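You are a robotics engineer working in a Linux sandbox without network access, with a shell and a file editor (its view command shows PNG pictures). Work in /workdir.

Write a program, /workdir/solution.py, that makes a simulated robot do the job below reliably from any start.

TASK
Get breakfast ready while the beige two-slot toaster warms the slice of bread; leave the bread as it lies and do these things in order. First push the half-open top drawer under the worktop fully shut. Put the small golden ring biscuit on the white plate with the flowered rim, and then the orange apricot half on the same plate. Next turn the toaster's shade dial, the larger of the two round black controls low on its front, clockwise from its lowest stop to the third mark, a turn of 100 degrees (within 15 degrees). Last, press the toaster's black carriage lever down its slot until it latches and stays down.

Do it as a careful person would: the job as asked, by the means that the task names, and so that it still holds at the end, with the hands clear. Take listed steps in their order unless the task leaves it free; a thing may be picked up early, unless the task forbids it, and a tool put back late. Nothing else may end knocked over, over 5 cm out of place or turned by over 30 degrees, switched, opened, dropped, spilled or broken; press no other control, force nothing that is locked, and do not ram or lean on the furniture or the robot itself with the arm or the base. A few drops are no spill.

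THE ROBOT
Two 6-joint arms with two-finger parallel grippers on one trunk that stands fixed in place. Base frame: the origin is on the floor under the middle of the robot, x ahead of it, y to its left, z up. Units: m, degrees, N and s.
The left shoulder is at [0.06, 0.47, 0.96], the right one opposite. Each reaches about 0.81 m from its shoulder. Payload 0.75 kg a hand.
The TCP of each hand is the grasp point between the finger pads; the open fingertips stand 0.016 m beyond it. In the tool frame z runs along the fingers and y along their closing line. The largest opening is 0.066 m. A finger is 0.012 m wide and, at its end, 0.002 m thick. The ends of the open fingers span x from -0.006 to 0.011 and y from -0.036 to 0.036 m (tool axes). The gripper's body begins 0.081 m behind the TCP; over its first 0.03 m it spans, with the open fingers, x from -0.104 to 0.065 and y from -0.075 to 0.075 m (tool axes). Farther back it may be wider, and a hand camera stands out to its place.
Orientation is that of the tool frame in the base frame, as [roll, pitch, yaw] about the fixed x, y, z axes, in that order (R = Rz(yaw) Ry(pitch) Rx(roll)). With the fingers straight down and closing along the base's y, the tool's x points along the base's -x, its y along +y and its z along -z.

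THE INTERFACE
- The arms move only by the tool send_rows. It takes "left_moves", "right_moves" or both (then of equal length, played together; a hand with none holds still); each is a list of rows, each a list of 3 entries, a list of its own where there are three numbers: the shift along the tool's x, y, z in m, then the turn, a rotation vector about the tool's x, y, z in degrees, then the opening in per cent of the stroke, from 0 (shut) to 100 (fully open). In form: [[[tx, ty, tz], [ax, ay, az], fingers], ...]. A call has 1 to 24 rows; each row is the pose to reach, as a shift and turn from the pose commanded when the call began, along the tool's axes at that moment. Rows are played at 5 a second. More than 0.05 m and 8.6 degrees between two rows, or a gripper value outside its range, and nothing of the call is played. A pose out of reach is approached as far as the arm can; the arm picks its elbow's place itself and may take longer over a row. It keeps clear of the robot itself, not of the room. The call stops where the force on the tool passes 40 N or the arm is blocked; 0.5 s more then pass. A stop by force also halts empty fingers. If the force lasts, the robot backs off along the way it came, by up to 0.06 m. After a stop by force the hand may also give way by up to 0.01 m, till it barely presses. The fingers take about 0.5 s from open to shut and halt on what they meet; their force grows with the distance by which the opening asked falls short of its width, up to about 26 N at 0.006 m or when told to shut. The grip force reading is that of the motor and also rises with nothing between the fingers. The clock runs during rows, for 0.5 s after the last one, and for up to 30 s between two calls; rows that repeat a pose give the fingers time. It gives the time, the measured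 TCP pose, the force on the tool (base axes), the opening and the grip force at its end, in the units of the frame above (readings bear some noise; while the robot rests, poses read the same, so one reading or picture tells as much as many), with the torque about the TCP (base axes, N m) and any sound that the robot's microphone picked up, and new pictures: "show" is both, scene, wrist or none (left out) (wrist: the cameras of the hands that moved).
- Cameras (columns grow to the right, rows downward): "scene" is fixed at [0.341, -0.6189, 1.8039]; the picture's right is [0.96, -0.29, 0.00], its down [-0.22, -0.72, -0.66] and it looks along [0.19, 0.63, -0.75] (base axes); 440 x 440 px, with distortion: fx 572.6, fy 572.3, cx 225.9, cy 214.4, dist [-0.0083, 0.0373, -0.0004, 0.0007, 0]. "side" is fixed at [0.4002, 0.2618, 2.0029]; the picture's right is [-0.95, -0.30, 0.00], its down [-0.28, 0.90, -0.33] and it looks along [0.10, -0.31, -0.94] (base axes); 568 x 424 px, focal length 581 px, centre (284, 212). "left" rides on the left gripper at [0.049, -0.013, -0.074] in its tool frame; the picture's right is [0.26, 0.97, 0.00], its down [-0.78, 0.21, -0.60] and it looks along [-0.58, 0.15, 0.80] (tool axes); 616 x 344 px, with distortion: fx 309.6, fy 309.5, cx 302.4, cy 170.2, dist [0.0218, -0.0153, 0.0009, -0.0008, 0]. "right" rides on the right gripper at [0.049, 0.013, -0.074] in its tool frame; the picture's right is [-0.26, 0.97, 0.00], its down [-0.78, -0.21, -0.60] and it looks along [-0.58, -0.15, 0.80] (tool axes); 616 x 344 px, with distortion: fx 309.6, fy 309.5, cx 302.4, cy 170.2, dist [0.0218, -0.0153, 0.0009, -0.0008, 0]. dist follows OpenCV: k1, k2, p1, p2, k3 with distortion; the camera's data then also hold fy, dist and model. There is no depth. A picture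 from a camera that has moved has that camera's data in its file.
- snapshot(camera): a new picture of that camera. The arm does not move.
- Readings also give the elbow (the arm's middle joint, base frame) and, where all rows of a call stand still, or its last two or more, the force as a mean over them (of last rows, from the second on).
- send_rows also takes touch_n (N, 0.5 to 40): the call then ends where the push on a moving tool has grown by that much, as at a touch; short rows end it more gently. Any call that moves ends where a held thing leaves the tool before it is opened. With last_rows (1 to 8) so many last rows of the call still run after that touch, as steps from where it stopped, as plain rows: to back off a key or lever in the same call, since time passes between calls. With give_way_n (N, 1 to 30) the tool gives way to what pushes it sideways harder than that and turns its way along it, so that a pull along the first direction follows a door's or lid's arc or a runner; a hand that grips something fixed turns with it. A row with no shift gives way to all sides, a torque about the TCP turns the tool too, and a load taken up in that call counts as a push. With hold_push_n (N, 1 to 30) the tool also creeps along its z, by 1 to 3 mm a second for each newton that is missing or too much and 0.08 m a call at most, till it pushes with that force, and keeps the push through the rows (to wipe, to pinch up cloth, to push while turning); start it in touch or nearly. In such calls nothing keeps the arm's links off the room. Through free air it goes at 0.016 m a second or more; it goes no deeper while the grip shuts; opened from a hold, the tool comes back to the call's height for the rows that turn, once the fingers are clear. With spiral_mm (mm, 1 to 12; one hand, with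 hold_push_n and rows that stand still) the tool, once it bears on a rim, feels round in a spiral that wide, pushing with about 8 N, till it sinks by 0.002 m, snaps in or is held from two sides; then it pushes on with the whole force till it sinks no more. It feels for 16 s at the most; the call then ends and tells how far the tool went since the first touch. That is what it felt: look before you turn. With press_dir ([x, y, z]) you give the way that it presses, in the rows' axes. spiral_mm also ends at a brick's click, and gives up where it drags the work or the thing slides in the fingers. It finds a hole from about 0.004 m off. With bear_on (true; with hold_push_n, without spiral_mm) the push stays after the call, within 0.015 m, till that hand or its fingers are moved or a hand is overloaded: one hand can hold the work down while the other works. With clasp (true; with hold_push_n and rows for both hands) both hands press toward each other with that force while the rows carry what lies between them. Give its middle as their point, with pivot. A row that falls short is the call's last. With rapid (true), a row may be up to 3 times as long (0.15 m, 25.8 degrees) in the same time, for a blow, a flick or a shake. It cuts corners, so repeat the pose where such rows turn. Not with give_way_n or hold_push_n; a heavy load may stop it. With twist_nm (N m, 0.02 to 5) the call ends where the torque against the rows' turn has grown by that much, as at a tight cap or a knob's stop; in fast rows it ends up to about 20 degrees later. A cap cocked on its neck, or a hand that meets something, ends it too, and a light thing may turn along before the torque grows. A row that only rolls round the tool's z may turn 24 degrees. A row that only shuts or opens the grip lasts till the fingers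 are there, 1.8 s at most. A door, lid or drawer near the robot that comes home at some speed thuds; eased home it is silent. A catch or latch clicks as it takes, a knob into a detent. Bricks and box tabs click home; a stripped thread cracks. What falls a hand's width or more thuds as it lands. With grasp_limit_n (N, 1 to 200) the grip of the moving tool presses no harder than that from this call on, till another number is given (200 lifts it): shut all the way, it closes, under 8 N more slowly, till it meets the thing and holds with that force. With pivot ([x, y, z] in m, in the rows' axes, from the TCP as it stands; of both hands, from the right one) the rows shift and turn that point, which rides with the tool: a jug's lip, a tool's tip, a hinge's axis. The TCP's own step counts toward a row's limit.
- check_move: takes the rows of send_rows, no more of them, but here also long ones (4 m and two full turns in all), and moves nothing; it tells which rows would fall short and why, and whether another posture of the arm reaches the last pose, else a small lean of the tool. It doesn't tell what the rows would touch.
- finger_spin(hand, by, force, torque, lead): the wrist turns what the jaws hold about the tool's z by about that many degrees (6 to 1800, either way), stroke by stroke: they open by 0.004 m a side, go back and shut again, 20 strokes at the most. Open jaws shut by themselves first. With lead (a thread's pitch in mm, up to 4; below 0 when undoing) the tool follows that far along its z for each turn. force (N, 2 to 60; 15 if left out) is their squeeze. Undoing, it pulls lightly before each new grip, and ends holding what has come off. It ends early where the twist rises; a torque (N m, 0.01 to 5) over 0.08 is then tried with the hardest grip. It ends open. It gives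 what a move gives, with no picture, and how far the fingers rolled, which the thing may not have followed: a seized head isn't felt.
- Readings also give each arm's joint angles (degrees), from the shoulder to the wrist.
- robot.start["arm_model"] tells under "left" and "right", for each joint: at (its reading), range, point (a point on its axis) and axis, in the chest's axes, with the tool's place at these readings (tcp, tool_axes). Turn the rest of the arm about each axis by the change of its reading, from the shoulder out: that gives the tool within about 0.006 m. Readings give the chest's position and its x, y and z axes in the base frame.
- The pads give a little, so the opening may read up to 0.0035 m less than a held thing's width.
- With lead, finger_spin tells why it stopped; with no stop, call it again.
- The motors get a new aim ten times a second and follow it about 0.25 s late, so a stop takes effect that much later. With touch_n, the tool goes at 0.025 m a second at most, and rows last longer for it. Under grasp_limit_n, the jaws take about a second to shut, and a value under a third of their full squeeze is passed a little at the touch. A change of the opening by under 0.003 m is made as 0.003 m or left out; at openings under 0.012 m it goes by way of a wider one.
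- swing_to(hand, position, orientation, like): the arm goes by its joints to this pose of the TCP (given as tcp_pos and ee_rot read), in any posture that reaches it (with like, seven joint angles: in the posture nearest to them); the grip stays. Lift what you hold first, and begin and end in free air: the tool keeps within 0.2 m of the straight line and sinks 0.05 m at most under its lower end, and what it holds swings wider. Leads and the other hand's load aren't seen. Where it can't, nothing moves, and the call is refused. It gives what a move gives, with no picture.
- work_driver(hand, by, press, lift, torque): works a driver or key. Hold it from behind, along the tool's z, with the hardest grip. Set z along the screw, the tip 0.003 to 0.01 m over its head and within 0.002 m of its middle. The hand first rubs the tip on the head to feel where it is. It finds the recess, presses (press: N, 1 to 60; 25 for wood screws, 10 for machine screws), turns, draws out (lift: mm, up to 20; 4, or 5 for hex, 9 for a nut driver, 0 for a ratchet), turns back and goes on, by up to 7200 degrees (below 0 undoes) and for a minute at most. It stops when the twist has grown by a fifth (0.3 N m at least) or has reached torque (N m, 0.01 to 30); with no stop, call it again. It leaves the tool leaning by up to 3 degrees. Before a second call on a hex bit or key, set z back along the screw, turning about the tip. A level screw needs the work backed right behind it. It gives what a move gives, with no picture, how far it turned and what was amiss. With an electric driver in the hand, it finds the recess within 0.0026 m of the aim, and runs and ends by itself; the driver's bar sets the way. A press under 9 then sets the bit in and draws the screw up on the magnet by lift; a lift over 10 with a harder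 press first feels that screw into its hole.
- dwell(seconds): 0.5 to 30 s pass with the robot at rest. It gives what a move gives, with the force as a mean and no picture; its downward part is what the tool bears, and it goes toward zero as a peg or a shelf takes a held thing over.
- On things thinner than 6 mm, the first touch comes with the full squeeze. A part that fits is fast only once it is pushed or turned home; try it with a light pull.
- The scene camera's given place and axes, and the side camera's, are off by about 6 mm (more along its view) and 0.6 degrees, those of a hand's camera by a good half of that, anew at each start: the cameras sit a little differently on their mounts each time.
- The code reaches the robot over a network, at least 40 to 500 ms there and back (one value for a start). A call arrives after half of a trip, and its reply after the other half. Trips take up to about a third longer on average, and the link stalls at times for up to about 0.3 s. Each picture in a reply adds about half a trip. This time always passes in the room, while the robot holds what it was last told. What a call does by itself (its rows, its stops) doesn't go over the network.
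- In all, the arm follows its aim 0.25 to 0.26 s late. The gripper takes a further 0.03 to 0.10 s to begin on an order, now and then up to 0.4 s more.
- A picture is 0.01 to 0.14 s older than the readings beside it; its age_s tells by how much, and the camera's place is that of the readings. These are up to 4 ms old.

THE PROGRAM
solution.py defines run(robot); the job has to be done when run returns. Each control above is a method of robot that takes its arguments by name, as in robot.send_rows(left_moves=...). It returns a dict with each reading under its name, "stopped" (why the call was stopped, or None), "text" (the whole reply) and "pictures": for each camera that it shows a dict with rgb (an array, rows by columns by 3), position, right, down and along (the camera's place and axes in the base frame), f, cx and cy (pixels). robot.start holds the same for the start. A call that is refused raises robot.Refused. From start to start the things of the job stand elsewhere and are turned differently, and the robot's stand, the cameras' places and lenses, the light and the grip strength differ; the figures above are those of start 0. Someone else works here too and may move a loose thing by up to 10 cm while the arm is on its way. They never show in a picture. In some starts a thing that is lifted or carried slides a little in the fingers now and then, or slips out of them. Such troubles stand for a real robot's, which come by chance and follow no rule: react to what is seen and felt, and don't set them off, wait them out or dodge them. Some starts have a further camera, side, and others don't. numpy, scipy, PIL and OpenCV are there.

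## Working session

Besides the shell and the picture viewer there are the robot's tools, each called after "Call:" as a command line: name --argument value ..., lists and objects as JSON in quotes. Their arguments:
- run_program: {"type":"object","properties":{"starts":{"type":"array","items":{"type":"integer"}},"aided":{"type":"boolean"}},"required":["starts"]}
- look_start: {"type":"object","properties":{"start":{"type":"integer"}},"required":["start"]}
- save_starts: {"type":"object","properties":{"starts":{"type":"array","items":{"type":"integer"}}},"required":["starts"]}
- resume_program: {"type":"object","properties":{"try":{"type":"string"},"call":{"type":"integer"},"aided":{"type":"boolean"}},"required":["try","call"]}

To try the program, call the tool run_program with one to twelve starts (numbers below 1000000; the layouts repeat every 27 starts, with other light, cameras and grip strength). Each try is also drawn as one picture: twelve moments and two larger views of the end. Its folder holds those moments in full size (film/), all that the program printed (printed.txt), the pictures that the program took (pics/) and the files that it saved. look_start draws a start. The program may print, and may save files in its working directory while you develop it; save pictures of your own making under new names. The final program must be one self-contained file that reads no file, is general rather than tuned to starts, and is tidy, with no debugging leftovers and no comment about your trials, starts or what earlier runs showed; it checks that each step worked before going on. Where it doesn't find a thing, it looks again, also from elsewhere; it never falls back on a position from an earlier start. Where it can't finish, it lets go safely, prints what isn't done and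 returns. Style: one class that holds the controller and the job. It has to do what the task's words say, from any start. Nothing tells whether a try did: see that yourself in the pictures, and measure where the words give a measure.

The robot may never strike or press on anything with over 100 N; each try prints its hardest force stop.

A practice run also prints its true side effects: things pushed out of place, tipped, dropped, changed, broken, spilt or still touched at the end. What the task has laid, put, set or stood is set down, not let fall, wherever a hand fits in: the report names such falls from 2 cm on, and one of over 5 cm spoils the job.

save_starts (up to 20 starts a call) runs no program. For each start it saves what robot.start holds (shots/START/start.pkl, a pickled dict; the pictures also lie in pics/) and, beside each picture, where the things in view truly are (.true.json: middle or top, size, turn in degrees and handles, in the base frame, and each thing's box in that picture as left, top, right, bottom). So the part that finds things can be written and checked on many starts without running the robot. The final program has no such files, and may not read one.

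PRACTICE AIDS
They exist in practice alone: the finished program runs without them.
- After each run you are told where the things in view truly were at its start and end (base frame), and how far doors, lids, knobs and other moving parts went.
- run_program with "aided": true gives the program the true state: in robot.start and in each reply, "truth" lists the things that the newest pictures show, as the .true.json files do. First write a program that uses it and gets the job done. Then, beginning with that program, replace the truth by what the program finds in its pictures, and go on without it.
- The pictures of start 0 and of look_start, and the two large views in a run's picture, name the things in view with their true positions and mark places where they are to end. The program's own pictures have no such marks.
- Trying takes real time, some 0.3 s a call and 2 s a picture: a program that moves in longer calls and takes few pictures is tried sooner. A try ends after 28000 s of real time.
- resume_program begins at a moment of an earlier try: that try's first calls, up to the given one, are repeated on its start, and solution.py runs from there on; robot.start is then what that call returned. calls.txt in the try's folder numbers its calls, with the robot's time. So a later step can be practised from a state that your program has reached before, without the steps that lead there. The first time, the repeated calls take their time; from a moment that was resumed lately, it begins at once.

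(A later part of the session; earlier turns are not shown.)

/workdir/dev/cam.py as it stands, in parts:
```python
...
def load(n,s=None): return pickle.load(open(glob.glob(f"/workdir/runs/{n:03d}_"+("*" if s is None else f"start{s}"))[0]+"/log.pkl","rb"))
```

```bash
cd /workdir; head -c 28000 dev/src/c_job.py
```

```text
    # ---- The drawer

    def find_drawer(self):
        """The arm that sees a handle stand out from under the worktop, and that handle."""
        for attempt in range(3):
            for arm in (self.right, self.left):
                views = arm.views if attempt == 0 else self.survey(arm, SURVEY[1:7], attempt)
                handle = self.handle_in(views, self.edge - 0.25, self.edge - 0.015)
                if handle is not None:
                    return arm, handle
        raise RuntimeError('no open drawer is in sight')

    def shut_drawer(self):
        """Pushes the drawer's front with the shut fingers, just above its handle."""
        arm, handle = self.find_drawer()
        for patience in (2, 3, 4):
            axes = hand_axes(-10 * arm.side, 72)
            place = np.array([handle[0] - 0.02, handle[1], TOP - 0.082])
            self.swing(arm, place - 0.1 * AHEAD + 0.04 * UP, axes)
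            self.fingers(arm, 0)
            self.glide(arm, place, axes)
            home = self.press(arm, (self.edge + 0.045 - place[0]) * AHEAD, patience)
            self.park(arm)
            views = self.survey(arm, SURVEY[2:6])
            now = self.handle_in(views, handle[0] - 0.02, self.edge + 0.04)
            if now is not None:
                handle = now
            if home and (now is None or now[0] > self.edge - 0.015):
                return
        raise RuntimeError('the drawer does not click shut')

    # ---- The food

    def overview(self, kind):
        """Roughly finds the plate and a food, by the fixed cameras or else by the hands'."""
        def views():
            for camera in self.fixed_cameras:
                yield self.snapshot(camera)
            for arm, variant in product(self.arms, (0, 1)):
                yield from self.survey(arm, SURVEY[4:], variant)

        plate, food, others = None, None, []
        for view in views():
            if plate is None:
                plate = self.plate_in(view, (self.edge + 0.12) * AHEAD, 0.35)
            if food is None:
                seen = self.foods(view)
                food = next((f.place for f in seen if f.kind == kind), None)
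                others = [f.place for f in seen if f.kind != kind]
            if plate is not None and food is not None:
                self.plate, self.taken = plate, [other - plate for other in others]
                return food
        raise RuntimeError(f'the {"plate" if plate is None else kind} is not in sight')

    def plate_sightings(self):
        """Where each fixed camera that can see the plate has it."""
        found = {camera: self.plate_in(self.snapshot(camera), self.plate, 0.15) for camera in self.fixed_cameras}
        return {camera: plate for camera, plate in found.items() if plate is not None}

    def plate_moved(self, sightings):
        """Whether the plate has been moved since these sightings; if so, takes up its new place."""
        now = self.plate_sightings()
        shifts = [now[camera] - sightings[camera] for camera in now if camera in sightings]
        if not shifts or min(map(np.linalg.norm, shifts)) < 0.01:
            return False
        self.plate = self.plate + shifts[0]
        sightings.update({camera: plate + shifts[0] for camera, plate in sightings.items()})
        return True

    def clearance(self, arm, place, axes, opening):
        """How far the hand keeps from the worktop, the plate's rim and the toaster's controls."""
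        half = np.vstack([BODY, FINGER + [0, opening / 2, 0]])
        points = place + np.stack([half, half * [1, -1, 1]], axis=1) @ axes.T
        body, heights, out = points[:len(BODY)], points[..., 2] - TOP, apart(points, self.plate)
        worktop = np.maximum(self.edge - body[..., 0], body[..., 2] - TOP)
        rim = np.maximum(out - PLATE_RADIUS, heights - np.interp(
            out, [PLATE_WELL, PLATE_RADIUS], [PLATE_FLOOR, PLATE_RIM]))[out > PLATE_WELL]
        local = points - self.toaster.dial
        toaster = np.maximum(-local @ self.toaster.inward - np.where(heights > 0.1, 0.025, 0.008),
                             np.abs(local @ np.cross(UP, self.toaster.inward) - 0.03) - 0.08)
        return min(worktop.min(), rim.min(), toaster.min())

    def stance(self, arm, spot, opening):
        """The hand's best pose with its fingertips down round a spot, and its clearance there."""
        best = Record(merit=-1, gap=-1)
        for swerve, tilt in product(range(-30, 31, 10), range(35, 68, 2)):
            heading = bearing(spot - arm.shoulder) + swerve
            axes = hand_axes(heading, tilt)
            place = spot + np.interp(tilt, [35, 60], [0.001, 0.007]) * toward(heading) - axes @ TIP
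            if not self.excess(arm, place + 0.02 * UP, axes).any():
                gap = self.clearance(arm, place, axes, opening)
                merit = min(gap, 0.01) - 0.0001 * (tilt + abs(swerve))
                if merit > best.merit:
                    best = Record(spot=spot, place=place, axes=axes, heading=heading, tilt=tilt,
                                  gap=gap, merit=merit)
        return best

    def plate_stance(self, arm, origin):
        """The best stance in the plate's well, clear of other food and near where this one comes from."""
        stances = [Record(merit=-1, gap=-1)]
        for radius, heading in product((0.032, 0.044), range(0, 360, 20)):
            spot = np.r_[self.plate[:2], TOP + PLATE_FLOOR] + radius * toward(heading)
            if all(apart(spot, self.plate + taken) > 0.062 for taken in self.taken):
                stances.append(self.stance(arm, spot, RELEASE))
                stances[-1].merit -= 0.3 * radius + 0.1 * apart(spot, origin)
        return max(stances, key=lambda stance: stance.merit)

    def relay_stance(self, arm):
        """The best stance at a spot beside the plate round which the other hand can take the food."""
        other = self.left if arm is self.right else self.right
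        stances = [Record(merit=-1, gap=-1)]
        for inset, aside in product((0.028, 0.04), np.arange(0.1, 0.2, 0.01)):
            spot = np.array([self.edge + inset, self.plate[1] + arm.side * aside, TOP])
            if apart(spot, self.plate) > PLATE_RADIUS + 0.04:
                both = [self.stance(other, spot + error, STROKE)
                        for error in ((0, 0.02, 0), (0, -0.02, 0), (0.008, 0, 0))]
                both.append(self.stance(arm, spot, RELEASE))
                both[-1].gap, both[-1].merit = min(s.gap for s in both), min(s.merit for s in both)
                stances.append(both[-1])
        return max(stances, key=lambda stance: stance.merit)

    def goal(self, arm, origin):
        """Where this hand is to set a food down: on the plate, else beside it. May be None."""
        onto = self.plate_stance(arm, origin)
        if onto.gap < -0.002:
            beside = self.relay_stance(arm)
            if beside.gap > 0.004:
                return beside
        return onto if onto.gap > -0.012 else None

    def sight_plate(self, arm):
        """Finds the plate exactly with this arm's camera."""
        for swerve in (0, 15, -15):
            heading = bearing(self.plate - arm.shoulder) + swerve
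            plate = self.plate_in(self.look_at(arm, self.plate, heading, 0.3, 42, 25), self.plate, 0.12)
            if plate is not None:
                return plate
        return None

    def sight_food(self, arm, kind, rough):
        """The food's exact place on the surface under it, from two views side by side; or None."""
        heading = bearing(rough - arm.shoulder)
        views = [self.look_at(arm, rough, heading, 0.2, 44, 28, arm.side * aside) for aside in (-0.07, 0.015)]
        level = self.level_near(views, rough) or TOP
        seen = [food.place for view in views for food in self.foods(view, level)
                if food.kind == kind and apart(food.place, rough) < 0.13]
        if not seen or apart(seen[0], seen[-1]) > 0.01:
            return None
        return np.r_[np.mean(seen, axis=0)[:2], level]

    def pick(self, arm, food, stance):
        """Takes the food by its sides. False if it is no longer there, or not held.

        The fingertips go down till they touch the worktop, which also tells its exact height.
        """
        place, axes = stance.place + (food[2] - TOP) * UP, stance.axes
        hover = hand_axes(stance.heading, min(stance.tilt, 50))
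        self.glide(arm, place - 0.045 * toward(stance.heading) + 0.035 * UP + (axes - hover) @ TIP, hover)
        seen = [other.place - food for other in self.foods(self.look(arm), food[2])]
        miss = min(seen, key=np.linalg.norm, default=np.ones(3))
        across = miss @ axes[:, 1]
        if abs(across) > 0.007 or np.linalg.norm(miss[:2]) > 0.018:
            return False
        place = place + across * axes[:, 1]
        if not (self.glide(arm, place + 0.012 * UP, axes, 0.012)
                and self.glide(arm, place - 0.003 * UP, axes, 0.004, touching=True)):
            return False
        width = self.fingers(arm, 0, GENTLE)
        if width < LEAST_WIDTH:
            self.fingers(arm, STROKE)
            return False
        arm.load = Record(width=width, rise=self.pose(arm)[0][2] - stance.place[2], stance=stance)
        return True

    def carry(self, arm, stance):
        """Takes the food up, no higher than need be, and over a stance. False if it is lost."""
        start, start_axes = self.pose(arm)
        over_rim = apart(np.linspace(start, stance.spot), self.plate).min() < PLATE_RADIUS + 0.04
        level = (TOP + arm.load.rise + 0.012 + over_rim * PLATE_RIM) * UP
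        for place, axes, step in ((start, start_axes, 0.01), (stance.place, stance.axes, 0.015)):
            if not (self.glide(arm, (place * [1, 1, 0]) + level - (axes @ TIP) * UP, axes, step)
                    and self.width(arm) > LEAST_WIDTH):
                return False
        return True

    def put(self, arm, stance):
        """Lowers the food till its lowest side all but touches."""
        lean = 0.018 * np.sin(np.radians(abs(stance.tilt - arm.load.stance.tilt)))
        place = stance.place + (arm.load.rise + max(0.003 + lean, 0.003 - stance.gap)) * UP
        self.glide(arm, place, stance.axes, 0.004, touching=True)

    def let_go(self, arm):
        self.fingers(arm, arm.load.width + 0.014, GENTLE)
        arm.load = None
        self.shift(arm, 0.035 * UP - 0.01 * self.pose(arm)[1][:, 2], 0.01)

    def move_food(self, arm, kind, rough):
        """One try to bring the food onto the plate, or nearer. False if this arm can't get at it."""
        ahead = toward(bearing(rough - arm.shoulder))
        if self.stance(arm, np.r_[rough[:2], TOP] - 0.015 * ahead, STROKE).gap < 0:
            return False
        sightings, plate = self.plate_sightings(), self.sight_plate(arm)
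        if plate is None:
            return True
        bias, self.plate = (plate - self.plate) * [1, 1, 0], plate
        food = self.sight_food(arm, kind, rough + bias)
        if food is None or self.plate_moved(sightings):
            return True
        grasp, goal = self.stance(arm, np.r_[food[:2], TOP], STROKE), self.goal(arm, food)
        if grasp.gap < 0.004 or goal is None:
            return False
        if self.pick(arm, food, grasp):
            while self.carry(arm, goal):
                if goal is grasp or not self.plate_moved(sightings):
                    self.put(arm, goal)
                    break
                goal = self.goal(arm, food) or grasp
            self.let_go(arm)
        return True

    def serve(self, kind):
        """Puts a food on the plate, by way of the other hand if need be."""
        for _ in range(10):
            rough = self.overview(kind)
            if apart(rough, self.plate) < PLATE_WELL:
                return
            for arm in sorted(self.arms, key=lambda arm: apart(arm.shoulder, self.plate)):
                tried = self.move_food(arm, kind, rough)
                self.park(arm)
                if tried:
                    break
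        raise RuntimeError(f'the {kind} did not get onto the plate')

    # ---- The toaster

    def find_toaster(self):
        """Roughly finds the toaster's controls, and so the arm that is to work them."""
        for attempt in range(3):
            for arm in (self.right, self.left):
                self.toaster = self.toaster_in(arm.views if attempt == 0 else self.survey(arm, SURVEY[3:], attempt))
                if self.toaster:
                    return min(self.arms, key=lambda arm: apart(arm.shoulder, self.toaster.dial))
        raise RuntimeError('the toaster is not in sight')

    def front_view(self, arm, swerve, steepness, height=0.05):
        front = self.toaster.dial + 0.02 * np.cross(UP, self.toaster.inward) + height * UP
        return self.look_at(arm, front, bearing(self.toaster.inward) + swerve, 0.23, steepness, 42)

    def sight_toaster(self, arm):
        """Finds the toaster's controls exactly, from close by."""
        for steepness in (15, 22, 10):
            toaster = self.toaster_in([self.front_view(arm, -arm.side * swerve, steepness)
                                       for swerve in (25, 10, -5)])
            if toaster:
                self.toaster = toaster
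                return
        raise RuntimeError("the toaster's controls are not in sight")

    def dial_pose(self, standoff, roll=0):
        """The pose with the fingertips round the dial, drawn back and rolled about the dial's axis."""
        inward, spin = self.toaster.inward, turn(roll * self.toaster.inward)
        return (self.toaster.dial + spin @ (0.006 * UP - (0.013 + standoff) * inward),
                spin @ hand_axes(bearing(inward), 57))

    def read_dial(self, arm):
        """Faces the dial from close by, takes its place anew and gives where its mark points."""
        for standoff in (0.04, 0.06, 0.05):
            self.glide(arm, *self.dial_pose(standoff))
            view = self.look(arm)
            for knob in self.knobs_in(view):
                place = self.on_plane(view, knob.pixel, self.toaster.dial, self.toaster.inward)[0]
                if np.linalg.norm(place - self.toaster.dial) < 0.015:
                    self.toaster.dial = place
                    angle = self.pointer_in(view, knob)
                    if angle is not None:
                        return (angle + 55) % 360 - 55
            self.sight_toaster(arm)
        raise RuntimeError("the dial's mark cannot be seen")

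    def set_dial(self):
        """Turns the dial in short strokes, reading its mark after each."""
        arm = self.toaster_arm
        self.sight_toaster(arm)
        self.swing(arm, *self.dial_pose(0.08))
        for _ in range(9):
            missing = SHADE - self.read_dial(arm)
            if abs(missing) < 5:
                return
            stroke = missing / np.ceil(abs(missing) / 40)
            rolls = np.linspace(-stroke / 2, stroke / 2, 9) + 0.08 * abs(stroke) * arm.side
            self.fingers(arm, 2 * DIAL_WIDTH)
            self.glide(arm, *self.dial_pose(0.02, rolls[0]))
            if self.glide(arm, *self.dial_pose(0, rolls[0]), step=0.006):
                if self.fingers(arm, 0, FIRM) > 0.7 * DIAL_WIDTH:
                    self.follow(arm, [self.dial_pose(0, roll) for roll in rolls[1:]], touching=True)
                self.fingers(arm, 2 * DIAL_WIDTH)
            self.shift(arm, -0.025 * self.toaster.inward, 0.01)
            self.fingers(arm, STROKE)
        raise RuntimeError('the dial does not come to its mark')

    def sight_paddle(self, arm):
        for swerve, steepness in ((0, 5), (12, 12), (-10, 0), (20, 5)):
            paddle = self.paddle_in(self.front_view(arm, -arm.side * swerve, steepness, 0.08))
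            if paddle is not None:
                return paddle
        raise RuntimeError('the lever is not in sight')

    def press_lever(self):
        """Pushes the paddle down with the shut fingertips till it stays down."""
        arm = self.toaster_arm
        raised = None
        for patience in (2, 4, 6, 6):
            self.sight_toaster(arm)
            paddle, inward = self.sight_paddle(arm), self.toaster.inward
            raised = paddle[2] if raised is None else raised
            if raised - paddle[2] > 0.055:
                return
            axes = hand_axes(bearing(inward) - 15 * arm.side, 62)
            place = paddle + 0.005 * inward + 0.022 * UP - axes @ TIP
            self.swing(arm, place - 0.08 * inward, axes)
            self.fingers(arm, 0)
            self.glide(arm, place, axes, 0.015)
            self.press(arm, -0.11 * UP, patience)
            self.shift(arm, 0.012 * UP, 0.006)
            self.shift(arm, 0.02 * UP - 0.08 * inward)
            self.fingers(arm, STROKE)
        raise RuntimeError('the lever does not stay down')

    # ---- The job

    def prepare(self):
        for arm in self.arms:
            self.calibrate(arm)
        self.align()
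        self.toaster_arm = self.find_toaster()

    def clear_hands(self):
        for arm in self.arms:
            try:
                if arm.load:
                    self.let_go(arm)
                self.park(arm)
            except (RuntimeError, self.robot.Refused) as trouble:
                print(f'The {arm.name} hand is not back in its place: {trouble}')

    def work(self):
        steps = {'shutting the drawer': self.shut_drawer,
                 'the biscuit onto the plate': lambda: self.serve(BISCUIT),
                 'the apricot onto the plate': lambda: self.serve(APRICOT),
                 'setting the dial': self.set_dial,
                 'pressing the lever': self.press_lever}
        try:
            self.prepare()
            for name in list(steps):
                steps[name]()
                del steps[name]
        except (RuntimeError, self.robot.Refused) as trouble:
            print(f'Stopped: {trouble}. Not done: {", ".join(steps)}.')
        self.clear_hands()
        if not steps:
            print('Breakfast is ready.')


def run(robot):
    Breakfast(robot).work()
```

```bash
cd /workdir; cat dev/hook.py; cat dev/mk.sh dev/lg.sh; ls runs | tail -20; ls runs/018_start2; sh dev/lg.sh 018_start2 0 2000 200 | grep -v "plate_sightings\|fingers<\|width<" | head -150
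```

```text
import pickle as _pk, time as _tm, traceback as _tb
np.set_printoptions(suppress=True,linewidth=200)
class Spy:
    def __init__(s,robot):
        s._r=robot; s.start=robot.start; s.Refused=robot.Refused; s.log=[('start',{},robot.start,None)]; s.job=None; s.out=open('out.txt','w')
    def __getattr__(s,name):
        f=getattr(s._r,name)
        def call(**kw):
            import sys
            fr=sys._getframe(1); tags=[]
            while fr and fr.f_code.co_name not in('run','work'): tags+=[n for n in[fr.f_code.co_name] if n not in('_follow2','g','play','follow','<lambda>','serve','move_food','prepare')]; fr=fr.f_back
            rep=f(**kw); j=s.job
            s.log.append((name,kw,rep,(tags,{a.name:(a.errors.copy(),a.aim.copy(),a.base.copy()) for a in j.arms})))
            h=kw.get('hand') or ('left' if 'left_moves' in kw else 'right' if 'right_moves' in kw else None)
            if h:
                a=getattr(j,h); q=np.array(rep[h+'_joint angles'])[JOINTS]; p,R,_=j.forward(a,q+a.errors[:6]); p=p+a.base
                extra=[l[:90] for l in rep['text'].split('\n') if not l.startswith(('left','right','chest','time','stops so'))]
                if rep['stopped']: extra=[rep['stopped'][:160]]
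                tr=[t['now'] for t in rep.get('truth',[]) if t['name'] in('toaster lever','toaster browning dial','top right sink run drawer')]
                tr+=[t['name'][:4]+str((np.array(t['centre'])*1e3).round().astype(int))+'/%d'%t.get('tilt',0) for t in rep.get('truth',[]) if (t['name'] in MIDDLE and np.linalg.norm(p-t['centre'])<.06 or 'floral' in t['name'] and 'let_go' in tags)]
                print(len(s.log)-1,h[0],'<'.join(tags),(p*1e3).round(1),'tilt',round(np.degrees(np.arccos(-R[2,2])),1),'F',np.round(rep[h+'_force']),'w',rep[h+'_gripper_width'],rep[h+'_finger_force'],*tr,*extra,file=s.out)
            elif name!='dwell': print(len(s.log)-1,name,kw,'<'.join(tags),file=s.out)
            return rep
        return call
def dbg(*a): print('   #',*[np.round(x,4) if isinstance(x,(np.ndarray,float)) else x for x in a],file=SPY.out)
def _fmt(x):
    if isinstance(x,Record): return '{'+' '.join(k+'='+_fmt(v) for k,v in vars(x).items() if k in('kind','place','gap','dial','inward','name'))+(' h%.0f t%.0f'%(bearing(x.axes[:,2]),np.degrees(np.arccos(-x.axes[2,2]))) if hasattr(x,'gap') and hasattr(x,'axes') else '')+'}'
    if isinstance(x,(list,tuple)): return '['+' '.join(map(_fmt,x))+']'
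    if isinstance(x,(np.ndarray,float)): return str(np.round(x,4))
    return str(x)
def _wrap(name):
    f=getattr(Breakfast,name)
    def g(s,*a,**k):
        import sys
        r=f(s,*a,**k)
        if sys._getframe(1).f_code.co_name not in('plate_stance','relay_stance'): print('   #',name,_fmt(r),*(['goal',(a[1]*1e3).round(1),'err',((s.pose(a[0])[0]-a[1])*1e3).round(1)] if name=='glide' else []),file=SPY.out)
        return r
    setattr(Breakfast,name,g)
for _n in 'glide press handle_in edge_in toaster_in overview stance plate_stance relay_stance sight_plate sight_food level_near foods read_dial paddle_in pick plate_sightings carry'.split(): _wrap(_n)
_follow=Breakfast.follow; TRACK=[]
def _follow2(s,arm,poses,touching=False):
    lags=arm.lags.copy(); q0=s.joints(arm); r=_follow(s,arm,poses,touching); q=s.joints(arm)
    TRACK.append((len(SPY.log)-1,arm.name,touching or not r,lags,q0,s.solve(arm,*poses[-1],q),q,arm.aim.copy(),len(poses))); return r
Breakfast.follow=_follow2
def experiment(job): job.work()
def run(robot):
    global SPY
    SPY=Spy(robot); SPY.job=job=Breakfast(SPY)
    try: experiment(job)
    except Exception: print(_tb.format_exc()[-200:]); _tb.print_exc(file=SPY.out)
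    finally:
        SPY.out.close(); _pk.dump(TRACK,open('track.pkl','wb')); _pk.dump(SPY.log,open('log.pkl','wb'))
cd /workdir; cat dev/src/*.py dev/hook.py > solution.py; python3 -c "import solution"; rm -rf __pycache__
# usage: lg.sh run_glob from to
awk -v a=$2 -v b=$3 '$1 ~ /^[0-9]+$/ {n=$1} n>=a && n<=b' /workdir/runs/$1/out.txt | grep -v "snapshot\|# foods\|<park" | sed 's/ 0\.0 0\.0 -0\.0//; s/glide<//; s/  */ /g' | awk '/# glide/ {sub(/.*err/,"err"); printf " %s", $0; next} {printf "\n%s", $0}' | cut -c1-${4:-190}; echo
008_start20
008_start8
009_start13
010_start10
010_start11
010_start14
010_start17
010_start20
010_start8
011_start0
012_start0
013_start0
014_start0
015_start0
016_start0
017_start0
018_start1
018_start2
018_start3
018_start4
calls.txt
film
film.png
log.pkl
out.txt
pics
printed.txt
solution.py
track.pkl

3 l swing<station<survey<calibrate [ 331.9 560.2 1096.4] tilt 14.0 F [9. 3. 8.] w 0.0659 0.1 0.09 0.0 -0.0
6 l swing<station<survey<calibrate [ 362.1 440.7 1042.9] tilt 18.3 F [14. 1. 6.] w 0.0659 0.1 0.09 0.0 -0.0
9 l swing<station<survey<calibrate [337.6 321.9 996. ] tilt 4.5 F [-13. 7. -8.] w 0.0659 0.0 0.09 0.0 -0.0
12 l swing<station<survey<calibrate [356.6 205.7 964.7] tilt 13.8 F [-11. 12. -3.] w 0.0659 0.1 0.09 0.0 -0.0
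15 l swing<station<survey<calibrate [ 400.5 122. 1073.9] tilt 9.7 F [-16. 20. -13.] w 0.0659 0.1 0.09 0.0 -0.0
18 l swing<station<survey<calibrate [ 463.2 194.1 1100.5] tilt 22.7 F [ 18. -15. 10.] w 0.0659 0.0 0.09 0.0 -0.0
21 l swing<station<survey<calibrate [ 482.7 318.4 1043.5] tilt 27.7 F [18. -7. 7.] w 0.0659 0.0 0.09 0.0 -0.0
24 l swing<station<survey<calibrate [ 425.2 419. 1142. ] tilt 17.7 F [ -0. -1. -10.] w 0.0659 0.2 0.09 0.0 -0.0
27 l swing<station<survey<calibrate [ 307. 468. 1145.1] tilt 4.2 F [13. -0. 9.] w 0.0659 0.0 0.09 0.0 -0.0
30 r swing<station<survey<calibrate [ 332.1 -560. 1093.9] tilt 13.7 F [ 9. -4. 7.] w 0.0659 0.0 0.09 0.0 -0.0
33 r swing<station<survey<calibrate [ 361.6 -440.5 1042.7] tilt 18.3 F [13. 0. 6.] w 0.0659 0.0 0.09 0.0 -0.0
36 r swing<station<survey<calibrate [ 338.3 -321.8 996.5] tilt 4.6 F [-10. -6. -4.] w 0.0659 0.1 0.09 0.0 -0.0
39 r swing<station<survey<calibrate [ 357.2 -204.8 965.3] tilt 14.0 F [ -7. -10. -2.] w 0.0659 0.1 0.09 0.0 -0.0
42 r swing<station<survey<calibrate [ 400.7 -121.6 1073.9] tilt 9.8 F [-13. -17. -10.] w 0.0659 0.0 0.09 0.0 -0.0
45 r swing<station<survey<calibrate [ 463.3 -195.1 1099.4] tilt 22.3 F [16. 12. 9.] w 0.0659 0.0 0.09 0.0 -0.0
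48 r swing<station<survey<calibrate [ 482.6 -318.5 1043.4] tilt 27.7 F [16. 6. 4.] w 0.0659 0.1 0.09 0.0 -0.0
51 r swing<station<survey<calibrate [ 425.4 -418.5 1144.2] tilt 17.9 F [ 3. 1. -7.] w 0.0659 0.0 0.09 0.0 -0.0
54 r swing<station<survey<calibrate [ 306.6 -468.4 1144.5] tilt 4.0 F [12. 1. 8.] w 0.0659 0.1 0.09 0.0 -0.0
 # edge_in [0.5718 0.9296 0.0039]
 # edge_in [0.5731 0.5362 0.003]
 # toaster_in {dial=[ 0.6896 -0.1496 0.9474] inward=[ 1. 0.0036 -0. ]}
 # handle_in [ 0.4814 -0.205 0.798 ]
55 r swing<shut_drawer [ 362.4 -204.6 866.5] tilt 71.3 F [4. 1. 6.] w 0.0659 0.0 0.09 0.0 -0.0
58 r shut_drawer [ 463.3 -202.4 830.7] tilt 72.4 F [-8. -6. 8.] w 0.0 3.6 0.09 0.0 -0.0 err [1.6 2.7 2.7]
59 r press<shut_drawer [ 470.2 -203. 830.8] tilt 72.4 F [-8. -6. 8.] w 0.0 3.8 0.09 0.0 -0.0
60 r press<shut_drawer [ 477.2 -202.2 831.3] tilt 72.4 F [-9. -6. 8.] w 0.0 3.0 0.09 0.0 -0.0
61 r press<shut_drawer [ 484. -203.1 830.5] tilt 72.3 F [-10. -5. 8.] w 0.0 3.2 0.09 0.0 -0.0
62 r press<shut_drawer [ 491.1 -202.8 830.5] tilt 72.3 F [-9. -6. 8.] w 0.0 2.9 0.09 0.0 -0.0
63 r press<shut_drawer [ 497.9 -202.3 830.1] tilt 72.7 F [-8. -6. 8.] w 0.0 3.2 0.09 0.0 -0.0
64 r press<shut_drawer [ 504.3 -201.7 830.3] tilt 72.6 F [-10. -6. 8.] w 0.0 3.4 0.09 0.0 -0.0
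65 r press<shut_drawer [ 510.1 -200.8 829.9] tilt 71.9 F [-13. -8. 9.] w 0.0 3.5 0.0878 0.0 -0.0
66 r press<shut_drawer [ 516.9 -201.1 829.3] tilt 72.2 F [-13. -6. 10.] w 0.0 3.4 0.081 0.0 -0.0
67 r press<shut_drawer [ 522.5 -200.9 829.9] tilt 72.3 F [-15. -6. 7.] w 0.0 2.9 0.0759 0.0 -0.0
68 r press<shut_drawer [ 528.4 -200.8 829.9] tilt 72.1 F [-15. -6. 8.] w 0.0 3.4 0.0696 0.0 -0.0
69 r press<shut_drawer [ 533.8 -201. 829.3] tilt 72.4 F [-16. -4. 6.] w 0.0 3.3 0.0641 0.0 -0.0
70 r press<shut_drawer [ 541.1 -201.6 829.8] tilt 72.7 F [-15. -4. 7.] w 0.0 3.9 0.0567 0.0 -0.0
71 r press<shut_drawer [ 548.3 -202.1 830.5] tilt 72.5 F [-16. -6. 6.] w 0.0 3.5 0.0499 0.0 -0.0
72 r press<shut_drawer [ 554.8 -202.5 830.9] tilt 72.5 F [-16. -4. 7.] w 0.0 3.2 0.0434 0.0 -0.0
73 r press<shut_drawer [ 562.1 -202.5 830.7] tilt 72.4 F [-16. -5. 7.] w 0.0 3.0 0.0359 0.0 -0.0
74 r press<shut_drawer [ 570. -202.9 831.1] tilt 72.6 F [-16. -5. 7.] w 0.0 3.7 0.0281 0.0 -0.0
75 r press<shut_drawer [ 577.4 -203.1 830.8] tilt 72.3 F [-16. -5. 6.] w 0.0 2.4 0.0208 0.0 -0.0
76 r press<shut_drawer [ 588.3 -208.7 833.1] tilt 72.7 F [-11. -6. 7.] w 0.0 3.1 0.0002 0.0 -0.0 heard: click
 # press True err [ 1.9 -0.1 3.6]
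81 r swing<station<survey<shut_drawer [ 340.6 -322.2 1001.8] tilt 4.9 F [ 0. -1. 6.] w 0.0658 0.1 0.0001 0.0 -0.0
84 r swing<station<survey<shut_drawer [ 357.2 -204.6 965.2] tilt 13.8 F [ -8. -10. -2.] w 0.0658 0.1 0.0001 0.0 -0.0
87 r swing<station<survey<shut_drawer [ 400.2 -121.3 1074.9] tilt 9.8 F [-14. -16. -10.] w 0.0658 0.2 0.0001 0.0 -0.0
90 r swing<station<survey<shut_drawer [ 463.8 -194.8 1099.4] tilt 22.6 F [17. 13. 8.] w 0.0658 0.1 0.0001 0.0 -0.0
93 r swing<station<survey<shut_drawer [ 306.7 -469.3 1143.8] tilt 3.9 F [12. 2. 7.] w 0.0658 0.1 0.0001 0.0 -0.0
 # handle_in [ 0.5724 -0.21 0.801 ]
 # overview [0.7228 0.2767 0.915 ]
 # stance {place=[0.7068 0.2813 0.9276] gap=0.0314 h-16 t35}
97 l swing<look_at<sight_plate [ 537.5 195.7 1077.3] tilt 23.6 F [-20. 12. -11.] w 0.0659 0.0 0.0001 0.0 -0.0
 # sight_plate [0.6574 0.102 0.931 ]
100 l look_at<sight_food [ 641.5 236. 1013.1] tilt 28.1 F [-18. 8. -5.] w 0.0659 0.1 0.0001 0.0 -0.0 err [ 0.7 -0.6 0.2]
103 l look_at<sight_food [ 665.6 318.5 1008. ] tilt 27.8 F [-10. 2. -2.] w 0.0659 0.0 0.0001 0.0 -0.0 err [ 0.4 -0. -4.6]
 # level_near 0.9115
 # sight_food [0.7173 0.2744 0.9115]
 # stance {place=[0.7156 0.2749 0.9276] gap=0.0282 h-17 t35}
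 # plate_stance {place=[0.6504 0.1344 0.9326] gap=0.0092 h-30 t35}
108 l pick [672.7 288.7 961.5] tilt 34.6 F [31. -8. 2.] w 0.0659 0.0 0.0001 0.0 -0.0 err [ 0. 0.7 -2. ]
111 l pick [715.7 274.5 941.3] tilt 34.9 F [-35. 12. -6.] w 0.0659 0.1 0.0001 0.0 -0.0 ring[722 274 915]/0 err [-0.3 -0.5 0.8]
112 l pick [716.9 275. 928.4] tilt 35.6 F [23. -7. 15.] w 0.0659 0.0 0.0001 0.0 -0.0 ring[722 274 915]/0 err [ 1. -0.3 2.7]
 # pick True
116 l carry [718.1 275.3 964.9] tilt 36.0 F [-20. 8. -2.] w 0.0445 2.6 0.0001 0.0 -0.0 ring[723 274 950]/0 err [-0.1 0.3 0.4]
118 l carry [710.4 260.5 962.7] tilt 35.7 F [-36. 12. -7.] w 0.0445 3.2 0.0001 0.0 -0.0 ring[715 260 948]/0 stopped in row 3 (left hand): the force on the tool passed its limit at 40 N (the readings a
 # carry False
121 l shift<let_go [707.3 263.4 998. ] tilt 35.5 F [-35. 12. -9.] w 0.0586 0.0 0.0001 0.0 -0.0 flor[660 100 920]/0 err [ 0.4 -0.2 -11.4] err [ 63.7 -19.9 -46.1]
 # overview [0.718 0.2635 0.915 ]
 # stance {place=[0.702 0.2685 0.9276] gap=0.0213 h-17 t35}
129 l swing<look_at<sight_plate [ 537.6 196.4 1077.3] tilt 23.3 F [-20. 13. -10.] w 0.0654 0.1 0.0001 0.0 -0.0
 # sight_plate [0.6574 0.102 0.931 ]
132 l look_at<sight_food [ 635.6 225.4 1015.4] tilt 28.4 F [-28. 12. -8.] w 0.0654 0.2 0.0001 0.0 -0.0 err [0.4 0.6 3.3]
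135 l look_at<sight_food [ 660.9 306.2 1013.5] tilt 28.2 F [-4. 0. 2.] w 0.0654 0.1 0.0001 0.0 -0.0 err [-0.3 0.5 1.3]
 # level_near 0.911
 # sight_food [0.7131 0.2611 0.911 ]
 # stance {place=[0.7114 0.2616 0.9276] gap=0.0178 h-18 t35}
 # plate_stance {place=[0.6504 0.1344 0.9326] gap=0.0092 h-30 t35}
140 l pick [668.8 276.6 960.5] tilt 34.6 F [ 6. -1. 6.] w 0.0654 0.1 0.0001 0.0 -0.0 err [ 0.2 1.1 -3.2]
143 l pick [711.4 261.8 942.3] tilt 35.3 F [-35. 13. -5.] w 0.0654 0.0 0.0001 0.0 -0.0 ring[717 261 915]/0 err [-0.4 0.2 1.6]
144 l pick [712.2 260.5 929.2] tilt 35.5 F [15. -4. 11.] w 0.0654 0.1 0.0001 0.0 -0.0 ring[717 261 915]/0 err [ 0.6 -1.5 3.5]
 # pick True
148 l carry [714.2 259.9 967.5] tilt 36.2 F [-36. 13. -8.] w 0.0446 3.2 0.0001 0.0 -0.0 ring[718 259 950]/0 err [ 0.1 -0.3 0.5]
150 l carry [706.2 243.7 965.2] tilt 35.7 F [-20. 8. -4.] w 0.0446 2.5 0.0001 0.0 -0.0 ring[710 244 948]/0 stopped in row 3 (left hand): the force on the tool passed its limit at 40 N (the readings ar
 # carry False
153 l shift<let_go [ 702.9 246.5 1002.3] tilt 35.7 F [-34. 12. -9.] w 0.0586 0.1 0.0001 0.0 -0.0 flor[660 100 920]/0 err [ 0.5 0.5 -7.4] err [ 65.5 -21.9 -46.9]
 # overview [0.7116 0.2464 0.915 ]
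 # stance {place=[0.6958 0.2518 0.9276] gap=0.0081 h-19 t35}
161 l swing<look_at<sight_plate [ 537.6 196.4 1077.3] tilt 23.4 F [-20. 12. -10.] w 0.0656 0.2 0.0001 0.0 -0.0
 # sight_plate [0.6574 0.102 0.931 ]
164 l look_at<sight_food [ 628. 209.4 1016.7] tilt 28.3 F [-28. 13. -8.] w 0.0656 0.0 0.0001 0.0 -0.0 err [ 0.1 -0.3 4.2]
167 l look_at<sight_food [ 657.4 290. 1011.9] tilt 28.3 F [-15. 3. -4.] w 0.0656 0.0 0.0001 0.0 -0.0 err [ 1.2 -0.7 -0.4]
 # level_near 0.911
 # sight_food [0.7066 0.2442 0.911 ]
 # stance {place=[0.7053 0.2453 0.9276] gap=0.0102 h-39 t35}
 # plate_stance {place=[0.6504 0.1344 0.9326] gap=0.0092 h-30 t35}
172 l pick [670.8 274. 964.6] tilt 35.1 F [ 7. -2. 8.] w 0.0656 0.1 0.0001 0.0 -0.0 err [-0.3 0.1 0.8]
175 l pick [706.6 246.8 942.3] tilt 34.8 F [-37. 12. -6.] w 0.0656 0.1 0.0001 0.0 -0.0 ring[711 244 915]/0 err [0.3 0.6 2. ]
176 l pick [705.7 245.8 935.5] tilt 34.8 F [-30. 8. -6.] w 0.0656 0.0 0.0001 0.0 -0.0 ring[711 244 915]/0 stopped in row 4 (left hand): the force on the tool passed its limit at 40 N (the readings are
 # pick False err [ 0.3 -1.2 -4.9]
 # overview [0.7115 0.2464 0.915 ]
 # stance {place=[0.6957 0.2518 0.9276] gap=0.0081 h-19 t35}
182 l swing<look_at<sight_plate [ 537.9 197.3 1077.7] tilt 23.5 F [-20. 12. -10.] w 0.0656 0.1 0.0001 0.0 -0.0
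 # sight_plate [0.6574 0.102 0.931 ]
185 l look_at<sight_food [ 628.2 210.9 1017.7] tilt 28.3 F [-22. 11. -5.] w 0.0656 0.0 0.0001 0.0 -0.0 err [-0.1 0.5 4.4]
188 l look_at<sight_food [ 657.6 289.3 1014.4] tilt 28.7 F [ 4. -3. 5.] w 0.0656 0.0 0.0001 0.0 -0.0 err [ 1.9 -0.9 2.2]
 # level_near 0.9105
 # sight_food [0.7073 0.2442 0.9105]
 # stance {place=[0.7058 0.245 0.9276] gap=0.0091 h-29 t35}
 # plate_stance {place=[0.6504 0.1344 0.9326] gap=0.0092 h-30 t35}
193 l pick [665.6 266.5 964.4] tilt 35.2 F [ 5. -2. 8.] w 0.0656 0.0 0.0001 0.0 -0.0 err [-0.9 -0.2 1.9]
196 l pick [705.6 246. 942.3] tilt 35.0 F [-36. 12. -6.] w 0.0656 0.0 0.0001 0.0 -0.0 ring[711 244 915]/0 err [-0.5 0.4 1.6]
197 l pick [706.3 244.8 928.8] tilt 35.3 F [23. -8. 15.] w 0.0653 0.1 0.0001 0.0 -0.0 ring[711 244 915]/0 err [ 0.1 -0.8 3.7]
 # pick True
201 l carry [706.2 247. 962.6] tilt 35.2 F [-36. 13. -8.] w 0.0438 4.2 0.0001 0.0 -0.0 ring[710 245 949]/0 err [-0.4 1. 0.7]
203 l carry [699.5 235.4 962.2] tilt 35.0 F [-35. 12. -6.] w 0.0438 4.5 0.0001 0.0 -0.0 ring[704 234 948]/0 stopped in row 3 (left hand): the force on the tool passed its limit at 40 N (the readings a
 # carry False
206 l shift<let_go [696.3 239.8 995.8] tilt 34.0 F [-32. 11. -9.] w 0.0579 0.1 0.0001 0.0 -0.0 flor[660 100 920]/0 err [ 0.6 -0. -11.3] err [ 62.5 -29.9 -49.7]
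 # overview [0.7054 0.2386 0.915 ]
 # stance {place=[0.6899 0.2453 0.9273] gap=0.0078 h-50 t41}
214 l swing<look_at<sight_plate [ 538.2 196.4 1078.1] tilt 23.6 F [-21. 12. -10.] w 0.0659 0.0 0.0001 0.0 -0.0
 # sight_plate [0.6584 0.101 0.931 ]
217 l look_at<sight_food [ 622.2 202.5 1015.8] tilt 28.3 F [-24. 12. -7.] w 0.0659 0.0 0.0001 0.0 -0.0 err [-0.3 -0.5 3.2]
220 l look_at<sight_food [ 651. 281.7 1014. ] tilt 28.0 F [-31. 9. -11.] w 0.0659 0.0 0.0001 0.0 -0.0 err [-0.5 -0.6 2.3]
 # level_near 0.91
 # sight_food [0.7013 0.2361 0.91 ]
 # stance {place=[0.6998 0.2379 0.9269] gap=0.007 h-50 t45}
 # plate_stance {place=[0.6514 0.1334 0.9326] gap=0.0092 h-30 t35}
225 l pick [670.3 273.6 963.7] tilt 45.1 F [ 6. -2. 7.] w 0.0659 0.0 0.0001 0.0 -0.0 err [-0.8 0.7 1.8]
228 l pick [699.6 239. 937.7] tilt 44.7 F [-33. 7. -4.] w 0.0659 0.0 0.0001 0.0 -0.0 ring[705 236 915]/0 err [-1. 1.1 -0.5]
229 l pick [701.6 239.6 928. ] tilt 45.5 F [ 7. 0. 10.] w 0.0658 0.0 0.0001 0.0 -0.0 ring[705 236 915]/0 err [0.7 0.8 4.4]
 # pick True
233 l carry [701. 239.2 957.3] tilt 45.0 F [-4. 0. -9.] w 0.0381 3.0 0.0001 0.0 -0.0 ring[706 237 944]/0 err [-0.7 -0.1 -5. ]
235 l carry [651.6 134.1 963.5] tilt 35.2 F [-32. 20. -7.] w 0.0381 3.1 0.0001 0.0 -0.0 ring[654 133 950]/10 err [-0.5 0.4 0.3]
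 # carry True
239 l put [651.6 133.7 941.4] tilt 34.8 F [ 4. -2. 6.] w 0.0381 3.4 0.0001 0.0 -0.0 ring[654 133 928]/11 err [-0.2 -0.1 -0.6]
242 l shift<let_go [645.8 135. 979.6] tilt 34.3 F [ -2. 1. -10.] w 0.052 0.1 0.0001 0.0 -0.0 flor[660 100 920]/0 err [ 0. -0.4 -4.7] err [0.1 1. 1.5]
 # overview [0.6558 0.1318 0.915 ]
 # overview [ 0.6278 -0.1038 0.9185]
 # stance {gap=-1}
 # stance {place=[ 0.6137 -0.1128 0.9276] gap=0.014 h33 t35}
251 r swing<look_at<sight_plate [ 514.2 -52.3 1042.7] tilt 23.6 F [-18. -18. -8.] w 0.0658 0.0 0.0001 0.0 -0.0
 # sight_plate [0.6524 0.099 0.931 ]
254 r look_at<sight_food [ 535.8 -97.2 1010.5] tilt 27.5 F [22. 18. 5.] w 0.0658 0.1 0.0001 0.0 -0.0 err [ 1. -0.3 -4.1]
257 r look_at<sight_food [ 580.8 -168.8 1014.1] tilt 28.0 F [ 6. 5. -5.] w 0.0658 0.0 0.0001 0.0 -0.0 err [-0.4 0.4 -0.8]
 # level_near 0.908
 # sight_food [ 0.6254 -0.1089 0.908 ]
 # stance {place=[ 0.6238 -0.11 0.9274] gap=0.0122 h33 t39}
 # plate_stance {place=[0.6274 0.0581 0.9289] gap=-0.0064 h43 t65}
 # relay_stance {place=[ 0.5991 -0.072 0.9276] gap=0.011 h36 t35}
```

```bash
cd /workdir; cat runs/018_start2/printed.txt; python3 - <<'E'
import pickle
L=pickle.load(open('runs/018_start2/log.pkl','rb'))
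for i,(n,kw,rep,_) in enumerate(L):
    if rep.get('stopped'):
        print(i,n,rep['stopped']); 
        if i<120: print(rep['text']); print(kw)
E
sh dev/lg.sh 018_start2 258 2000 200 | grep -v "plate_sightings\|fingers<\|width<" | head -60
```

```text
Stopped: the left arm met something on its way. Not done: the apricot onto the plate, setting the dial, pressing the lever.
118 send_rows stopped in row 3 (left hand): the force on the tool passed its limit at 40 N (the readings are from after the stop); the commanded pose is now the measured one
time: 131.4
left_tcp_pos: [0.7117, 0.2554, 0.9651]
left_ee_rot: [178.8, 36.8, 162.5]
left_force: [-35.8, 12.3, -6.9]
left_torque: [-0.17, -0.4, -0.02]
left_gripper_width: 0.0445
left_finger_force: 3.2
left_joint angles: [18.8, 49.7, 0.0, 37.2, -2.4, 56.5, 2.3]
left_elbow: [0.3129, 0.3841, 1.1089]
right_tcp_pos: [0.3042, -0.4678, 1.1469]
right_ee_rot: [178.4, 3.9, 175.1]
right_force: [-3.4, 0.6, -2.9]
right_torque: [-0.05, -0.2, -0.04]
right_gripper_width: 0.0658
right_finger_force: 0.0
right_joint angles: [-0.6, -22.0, 0.0, 95.4, 1.4, 102.7, 4.5]
right_elbow: [0.0031, -0.4691, 1.2608]
left joints allow a turn about the tool's z of: [170.0, -170.0]
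chest position: [0.0003, 0.0, 0.9599]
chest axes: [[1.0, 0.0, 0.0], [0.0, 1.0, 0.0], [0.0, 0.0, 1.0]]
stops so far: 1, the hardest at 40 N
stopped in row 3 (left hand): the force on the tool passed its limit at 40 N (the readings are from after the stop); the commanded pose is now the measured one
{'left_moves': [[[-0.010757285377747432, -0.015709650791118576, -0.021343728950133655], [0.9272431003671442, -1.777398792992614, 0.993030928136232], 0.0], [[-0.00870212112019264, -0.029711296535381845, -0.023114547237604383], [1.6964348301719143, -1.7062196703551695, 1.9033792032483452], 0.0], [[-0.006660324157242417, -0.04370555793259186, -0.024893880699751146], [2.4633101262136075, -1.6351343554160918, 2.8091223979478226], 0.0], [[-0.004631476059326431, -0.05769350547833054, -0.02668178943343108], [3.2280202656610686, -1.5640820367489865, 3.7108065191626567], 0.0], [[-0.002615339996662125, -0.07167591347839239, -0.02847825876842231], [3.990635707712615, -1.4930060817862998, 4.608796095781551], 0.0], [[-0.0005871584336672143, -0.08582182734019854, -0.03029687839755474], [4.803938039272315, -1.4026479059754513, 5.157400498032188], 0.0], [[0.0014064736061365607, -0.0997942744088608, -0.03211239640971903], [5.562068651220276, -1.328658228993636, 6.048734792323407], 0.0], [[-0.0011836321508153335, -0.11375133146150133, -0.038578599814898654], [6.345111446231894, -1.7013406726270954, 6.8767443452775145], 0.0], [[0.017839661927353416, -0.12853341951311933, -0.01673623966857073], [6.859299196010508, 0.8039341552351419, 7.989912185041975], 0.0], [[0.019840052261690694, -0.14253077322665292, -0.01857728292266443], [7.593624814915887, 0.8762279292092405, 8.88413759133312], 0.0], [[0.021843546022784138, -0.15652060877991658, -0.020421364478768352], [8.32542801208808, 0.9486871014779032,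 9.774657259040687], 0.0], [[0.021843546022784138, -0.15652060877991658, -0.020421364478768352], [8.32542801208808, 0.9486871014779032, 9.774657259040687], 0.0]]}
122 send_rows stopped in row 3 (left hand): the force on the tool passed its limit at 40 N (the readings are from after the stop); the commanded pose is now the measured one
150 send_rows stopped in row 3 (left hand): the force on the tool passed its limit at 40 N (the readings are from after the stop); the commanded pose is now the measured one
154 send_rows stopped in row 3 (left hand): the force on the tool passed its limit at 40 N (the readings are from after the stop); the commanded pose is now the measured one
176 send_rows stopped in row 4 (left hand): the force on the tool passed its limit at 40 N (the readings are from after the stop); the commanded pose is now the measured one
203 send_rows stopped in row 3 (left hand): the force on the tool passed its limit at 40 N (the readings are from after the stop); the commanded pose is now the measured one
207 send_rows stopped in row 3 (left hand): the force on the tool passed its limit at 40 N (the readings are from after the stop); the commanded pose is now the measured one
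308 send_rows stopped in row 3 (left hand): the force on the tool passed its limit at 40 N (the readings are from after the stop); the commanded pose is now the measured one
311 send_rows stopped in row 6 (left hand): the force on the tool passed its limit at 40 N (the readings are from after the stop); the commanded pose is now the measured one
312 send_rows stopped in row 3 (left hand): the force on the tool passed its limit at 40 N (the readings are from after the stop); the commanded pose is now the measured one
330 send_rows stopped in row 4 (left hand): the force on the tool passed its limit at 40 N (the readings are from after the stop); the commanded pose is now the measured one
345 send_rows stopped in row 1 (left hand): the force on the tool passed its limit at 40 N (the readings are from after the stop); the commanded pose is now the measured one
348 send_rows stopped in row 2 (left hand): the force on the tool passed its limit at 40 N (the readings are from after the stop); the commanded pose is now the measured one
351 swing_to stopped (left hand): the force on the tool passed its limit at 40 N (the readings are from after the stop); the commanded pose is now the measured one

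 # level_near 0.908
 # sight_food [ 0.6254 -0.1089 0.908 ]
 # stance {place=[ 0.6238 -0.11 0.9274] gap=0.0122 h33 t39}
 # plate_stance {place=[0.6274 0.0581 0.9289] gap=-0.0064 h43 t65}
 # relay_stance {place=[ 0.5991 -0.072 0.9276] gap=0.011 h36 t35}
262 r pick [ 585.8 -133.9 959. ] tilt 38.9 F [2. 0. 5.] w 0.0658 0.1 0.0001 0.0 -0.0 err [ 0. -0.1 -1.5]
265 r pick [ 623.7 -109.8 936.8] tilt 38.9 F [-21. -13. -2.] w 0.0658 0.1 0.0001 0.0 -0.0 apri[ 627 -110 918]/0 err [-0.5 -0.1 -0.6]
266 r pick [ 623.5 -109.5 925.9] tilt 39.2 F [-3. -3. 9.] w 0.0654 0.1 0.0001 0.0 -0.0 apri[ 627 -110 918]/0 err [-0.3 -0.2 4. ]
 # pick True
270 r carry [ 625.5 -109.7 939. ] tilt 39.1 F [-1. -1. -7.] w 0.0317 3.7 0.0001 0.0 -0.0 apri[ 628 -110 930]/0 err [ 0.5 -0.2 -0.9]
272 r carry [598.2 -71.2 940. ] tilt 35.0 F [-22. -16. -4.] w 0.0317 3.8 0.0001 0.0 -0.0 apri[600 -72 931]/4 err [-0.7 0.4 0.1]
 # carry True
276 r put [598.2 -72.3 931. ] tilt 34.9 F [-10. -6. 1.] w 0.0317 4.5 0.0001 0.0 -0.0 apri[600 -73 921]/5 err [-1.5 0.1 -2.5]
279 r shift<let_go [594.1 -76. 970.9] tilt 34.4 F [ 5. 4. -7.] w 0.0456 0.0 0.0001 0.0 -0.0 flor[660 100 920]/0 apri[599 -74 918]/0 err [ 0.4 -0.1 -2.9] err [-0.1 -0. -0.3]
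 # overview [ 0.6003 -0.067 0.9185]
 # stance {place=[ 0.5875 -0.0549 0.9259] gap=0.0136 h-35 t53}
287 l swing<look_at<sight_plate [ 537.3 196.1 1077.8] tilt 23.3 F [-21. 13. -10.] w 0.0659 0.1 0.0001 0.0 -0.0
 # sight_plate [0.6574 0.102 0.931 ]
290 l swing<look_at<sight_food [481.9 -27.7 987.6] tilt 26.7 F [-21. 28. -9.] w 0.0659 0.0 0.0001 0.0 -0.0
293 l look_at<sight_food [ 539.3 23.4 1002.1] tilt 28.6 F [ -6. 5. -10.] w 0.0659 0.0 0.0001 0.0 -0.0 err [-31.5 28.2 -13.8]
 # level_near 0.909
 # sight_food [ 0.5971 -0.0704 0.909 ]
 # stance {place=[ 0.5947 -0.0687 0.925 ] gap=0.0141 h-35 t59}
 # plate_stance {place=[0.6773 0.0653 0.9315] gap=0.0089 h-33 t49}
298 l pick [560.3 -44. 959.7] tilt 50.0 F [ 5. -6. 7.] w 0.0659 0.0 0.0001 0.0 -0.0 err [ 0.2 0.1 -0.3]
301 l pick [594.9 -70.2 937.8] tilt 59.2 F [-23. 30. -0.] w 0.0659 0.0 0.0001 0.0 -0.0 apri[599 -74 918]/0 err [-0. -1.3 1.9]
302 l pick [595.9 -69.7 924.5] tilt 59.8 F [ 3. -5. 5.] w 0.0659 0.0 0.0001 0.0 -0.0 apri[599 -74 918]/0 err [ 1.4 -0.4 3.6]
 # pick True
306 l carry [595.5 -69.4 954. ] tilt 59.2 F [-4. 5. -8.] w 0.0347 3.7 0.0001 0.0 -0.0 apri[600 -71 948]/1 err [-1. -0.4 -3.9]
308 l carry [598. -60.7 950. ] tilt 58.0 F [-18. 22. -1.] w 0.0347 3.6 0.0001 0.0 -0.0 apri[602 -62 944]/2 stopped in row 3 (left hand): the force on the tool passed its limit at 40 N (the readings ar
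 # carry False
311 l shift<let_go [ 592.2 -61. 1001.9] tilt 59.8 F [-20. 24. -6.] w 0.0486 0.0 0.0001 0.0 -0.0 flor[660 100 920]/0 stopped in row 6 (left hand): the force on the tool passed its limit at 40 N (the re
 # overview [ 0.6036 -0.0575 0.9185]
 # stance {place=[ 0.5903 -0.0459 0.9256] gap=0.0192 h-24 t55}
319 l swing<look_at<sight_plate [ 537.9 196.6 1078. ] tilt 23.4 F [-21. 12. -11.] w 0.0658 0.0 0.0001 0.0 -0.0
 # sight_plate [0.6584 0.101 0.931 ]
322 l swing<look_at<sight_food [486.8 -21.2 988. ] tilt 26.4 F [-22. 25. -7.] w 0.0658 0.0 0.0001 0.0 -0.0
325 l look_at<sight_food [ 544.8 29.1 1011.6] tilt 29.5 F [-5. 4. -7.] w 0.0658 0.0 0.0001 0.0 -0.0 err [-29.3 25.9 -5.1]
 # level_near 0.9075
 # sight_food [ 0.602 -0.0626 0.9075]
 # stance {place=[ 0.5987 -0.0611 0.9243] gap=0.0187 h-25 t63}
 # plate_stance {place=[0.6899 0.0741 0.9312] gap=0.01 h-32 t51}
330 l pick [551.7 5. 982.2] tilt 35.7 F [-1. 1. -2.] w 0.0658 0.1 0.0001 0.0 -0.0 stopped in row 4 (left hand): the force on the tool passed its limit at 40 N (the readings are from after the stop); t
333 l pick [598.8 -57.6 934.8] tilt 62.9 F [-18. 25. 4.] w 0.0658 0.1 0.0001 0.0 -0.0 apri[603 -64 918]/0 err [-0.7 3.1 0.6]
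334 l pick [598.4 -59.5 924.8] tilt 63.5 F [-17. 24. 7.] w 0.0658 0.3 0.0001 0.0 -0.0 apri[603 -64 918]/0 err [-0.4 2.1 5.8]
 # pick True
338 l carry [595.8 -54.6 949.7] tilt 62.6 F [-1. 3. -9.] w 0.0358 3.4 0.0001 0.0 -0.0 apri[603 -56 944]/1 err [-3. 1.7 -7.1]
340 l carry [688.7 77. 956.4] tilt 50.7 F [10. -6. 6.] w 0.0358 2.8 0.0001 0.0 -0.0 apri[694 74 948]/13 err [-1.6 2.4 -2.6]
 # carry True
344 l put [689.4 76.5 932.2] tilt 50.4 F [14. -8. 7.] w 0.0357 2.6 0.0001 0.0 -0.0 apri[694 74 925]/8 err [-0.8 2.2 -5.7]
347 l shift<let_go [682. 79.9 969.1] tilt 49.6 F [-2. 2. -9.] w 0.0498 0.1 0.0001 0.0 -0.0 flor[660 101 920]/0 apri[693 75 923]/0 err [-0.5 -0.1 -9.8] err [ 63. -39.2 -27.8] err [ 2.1 -4. -10.8]
```

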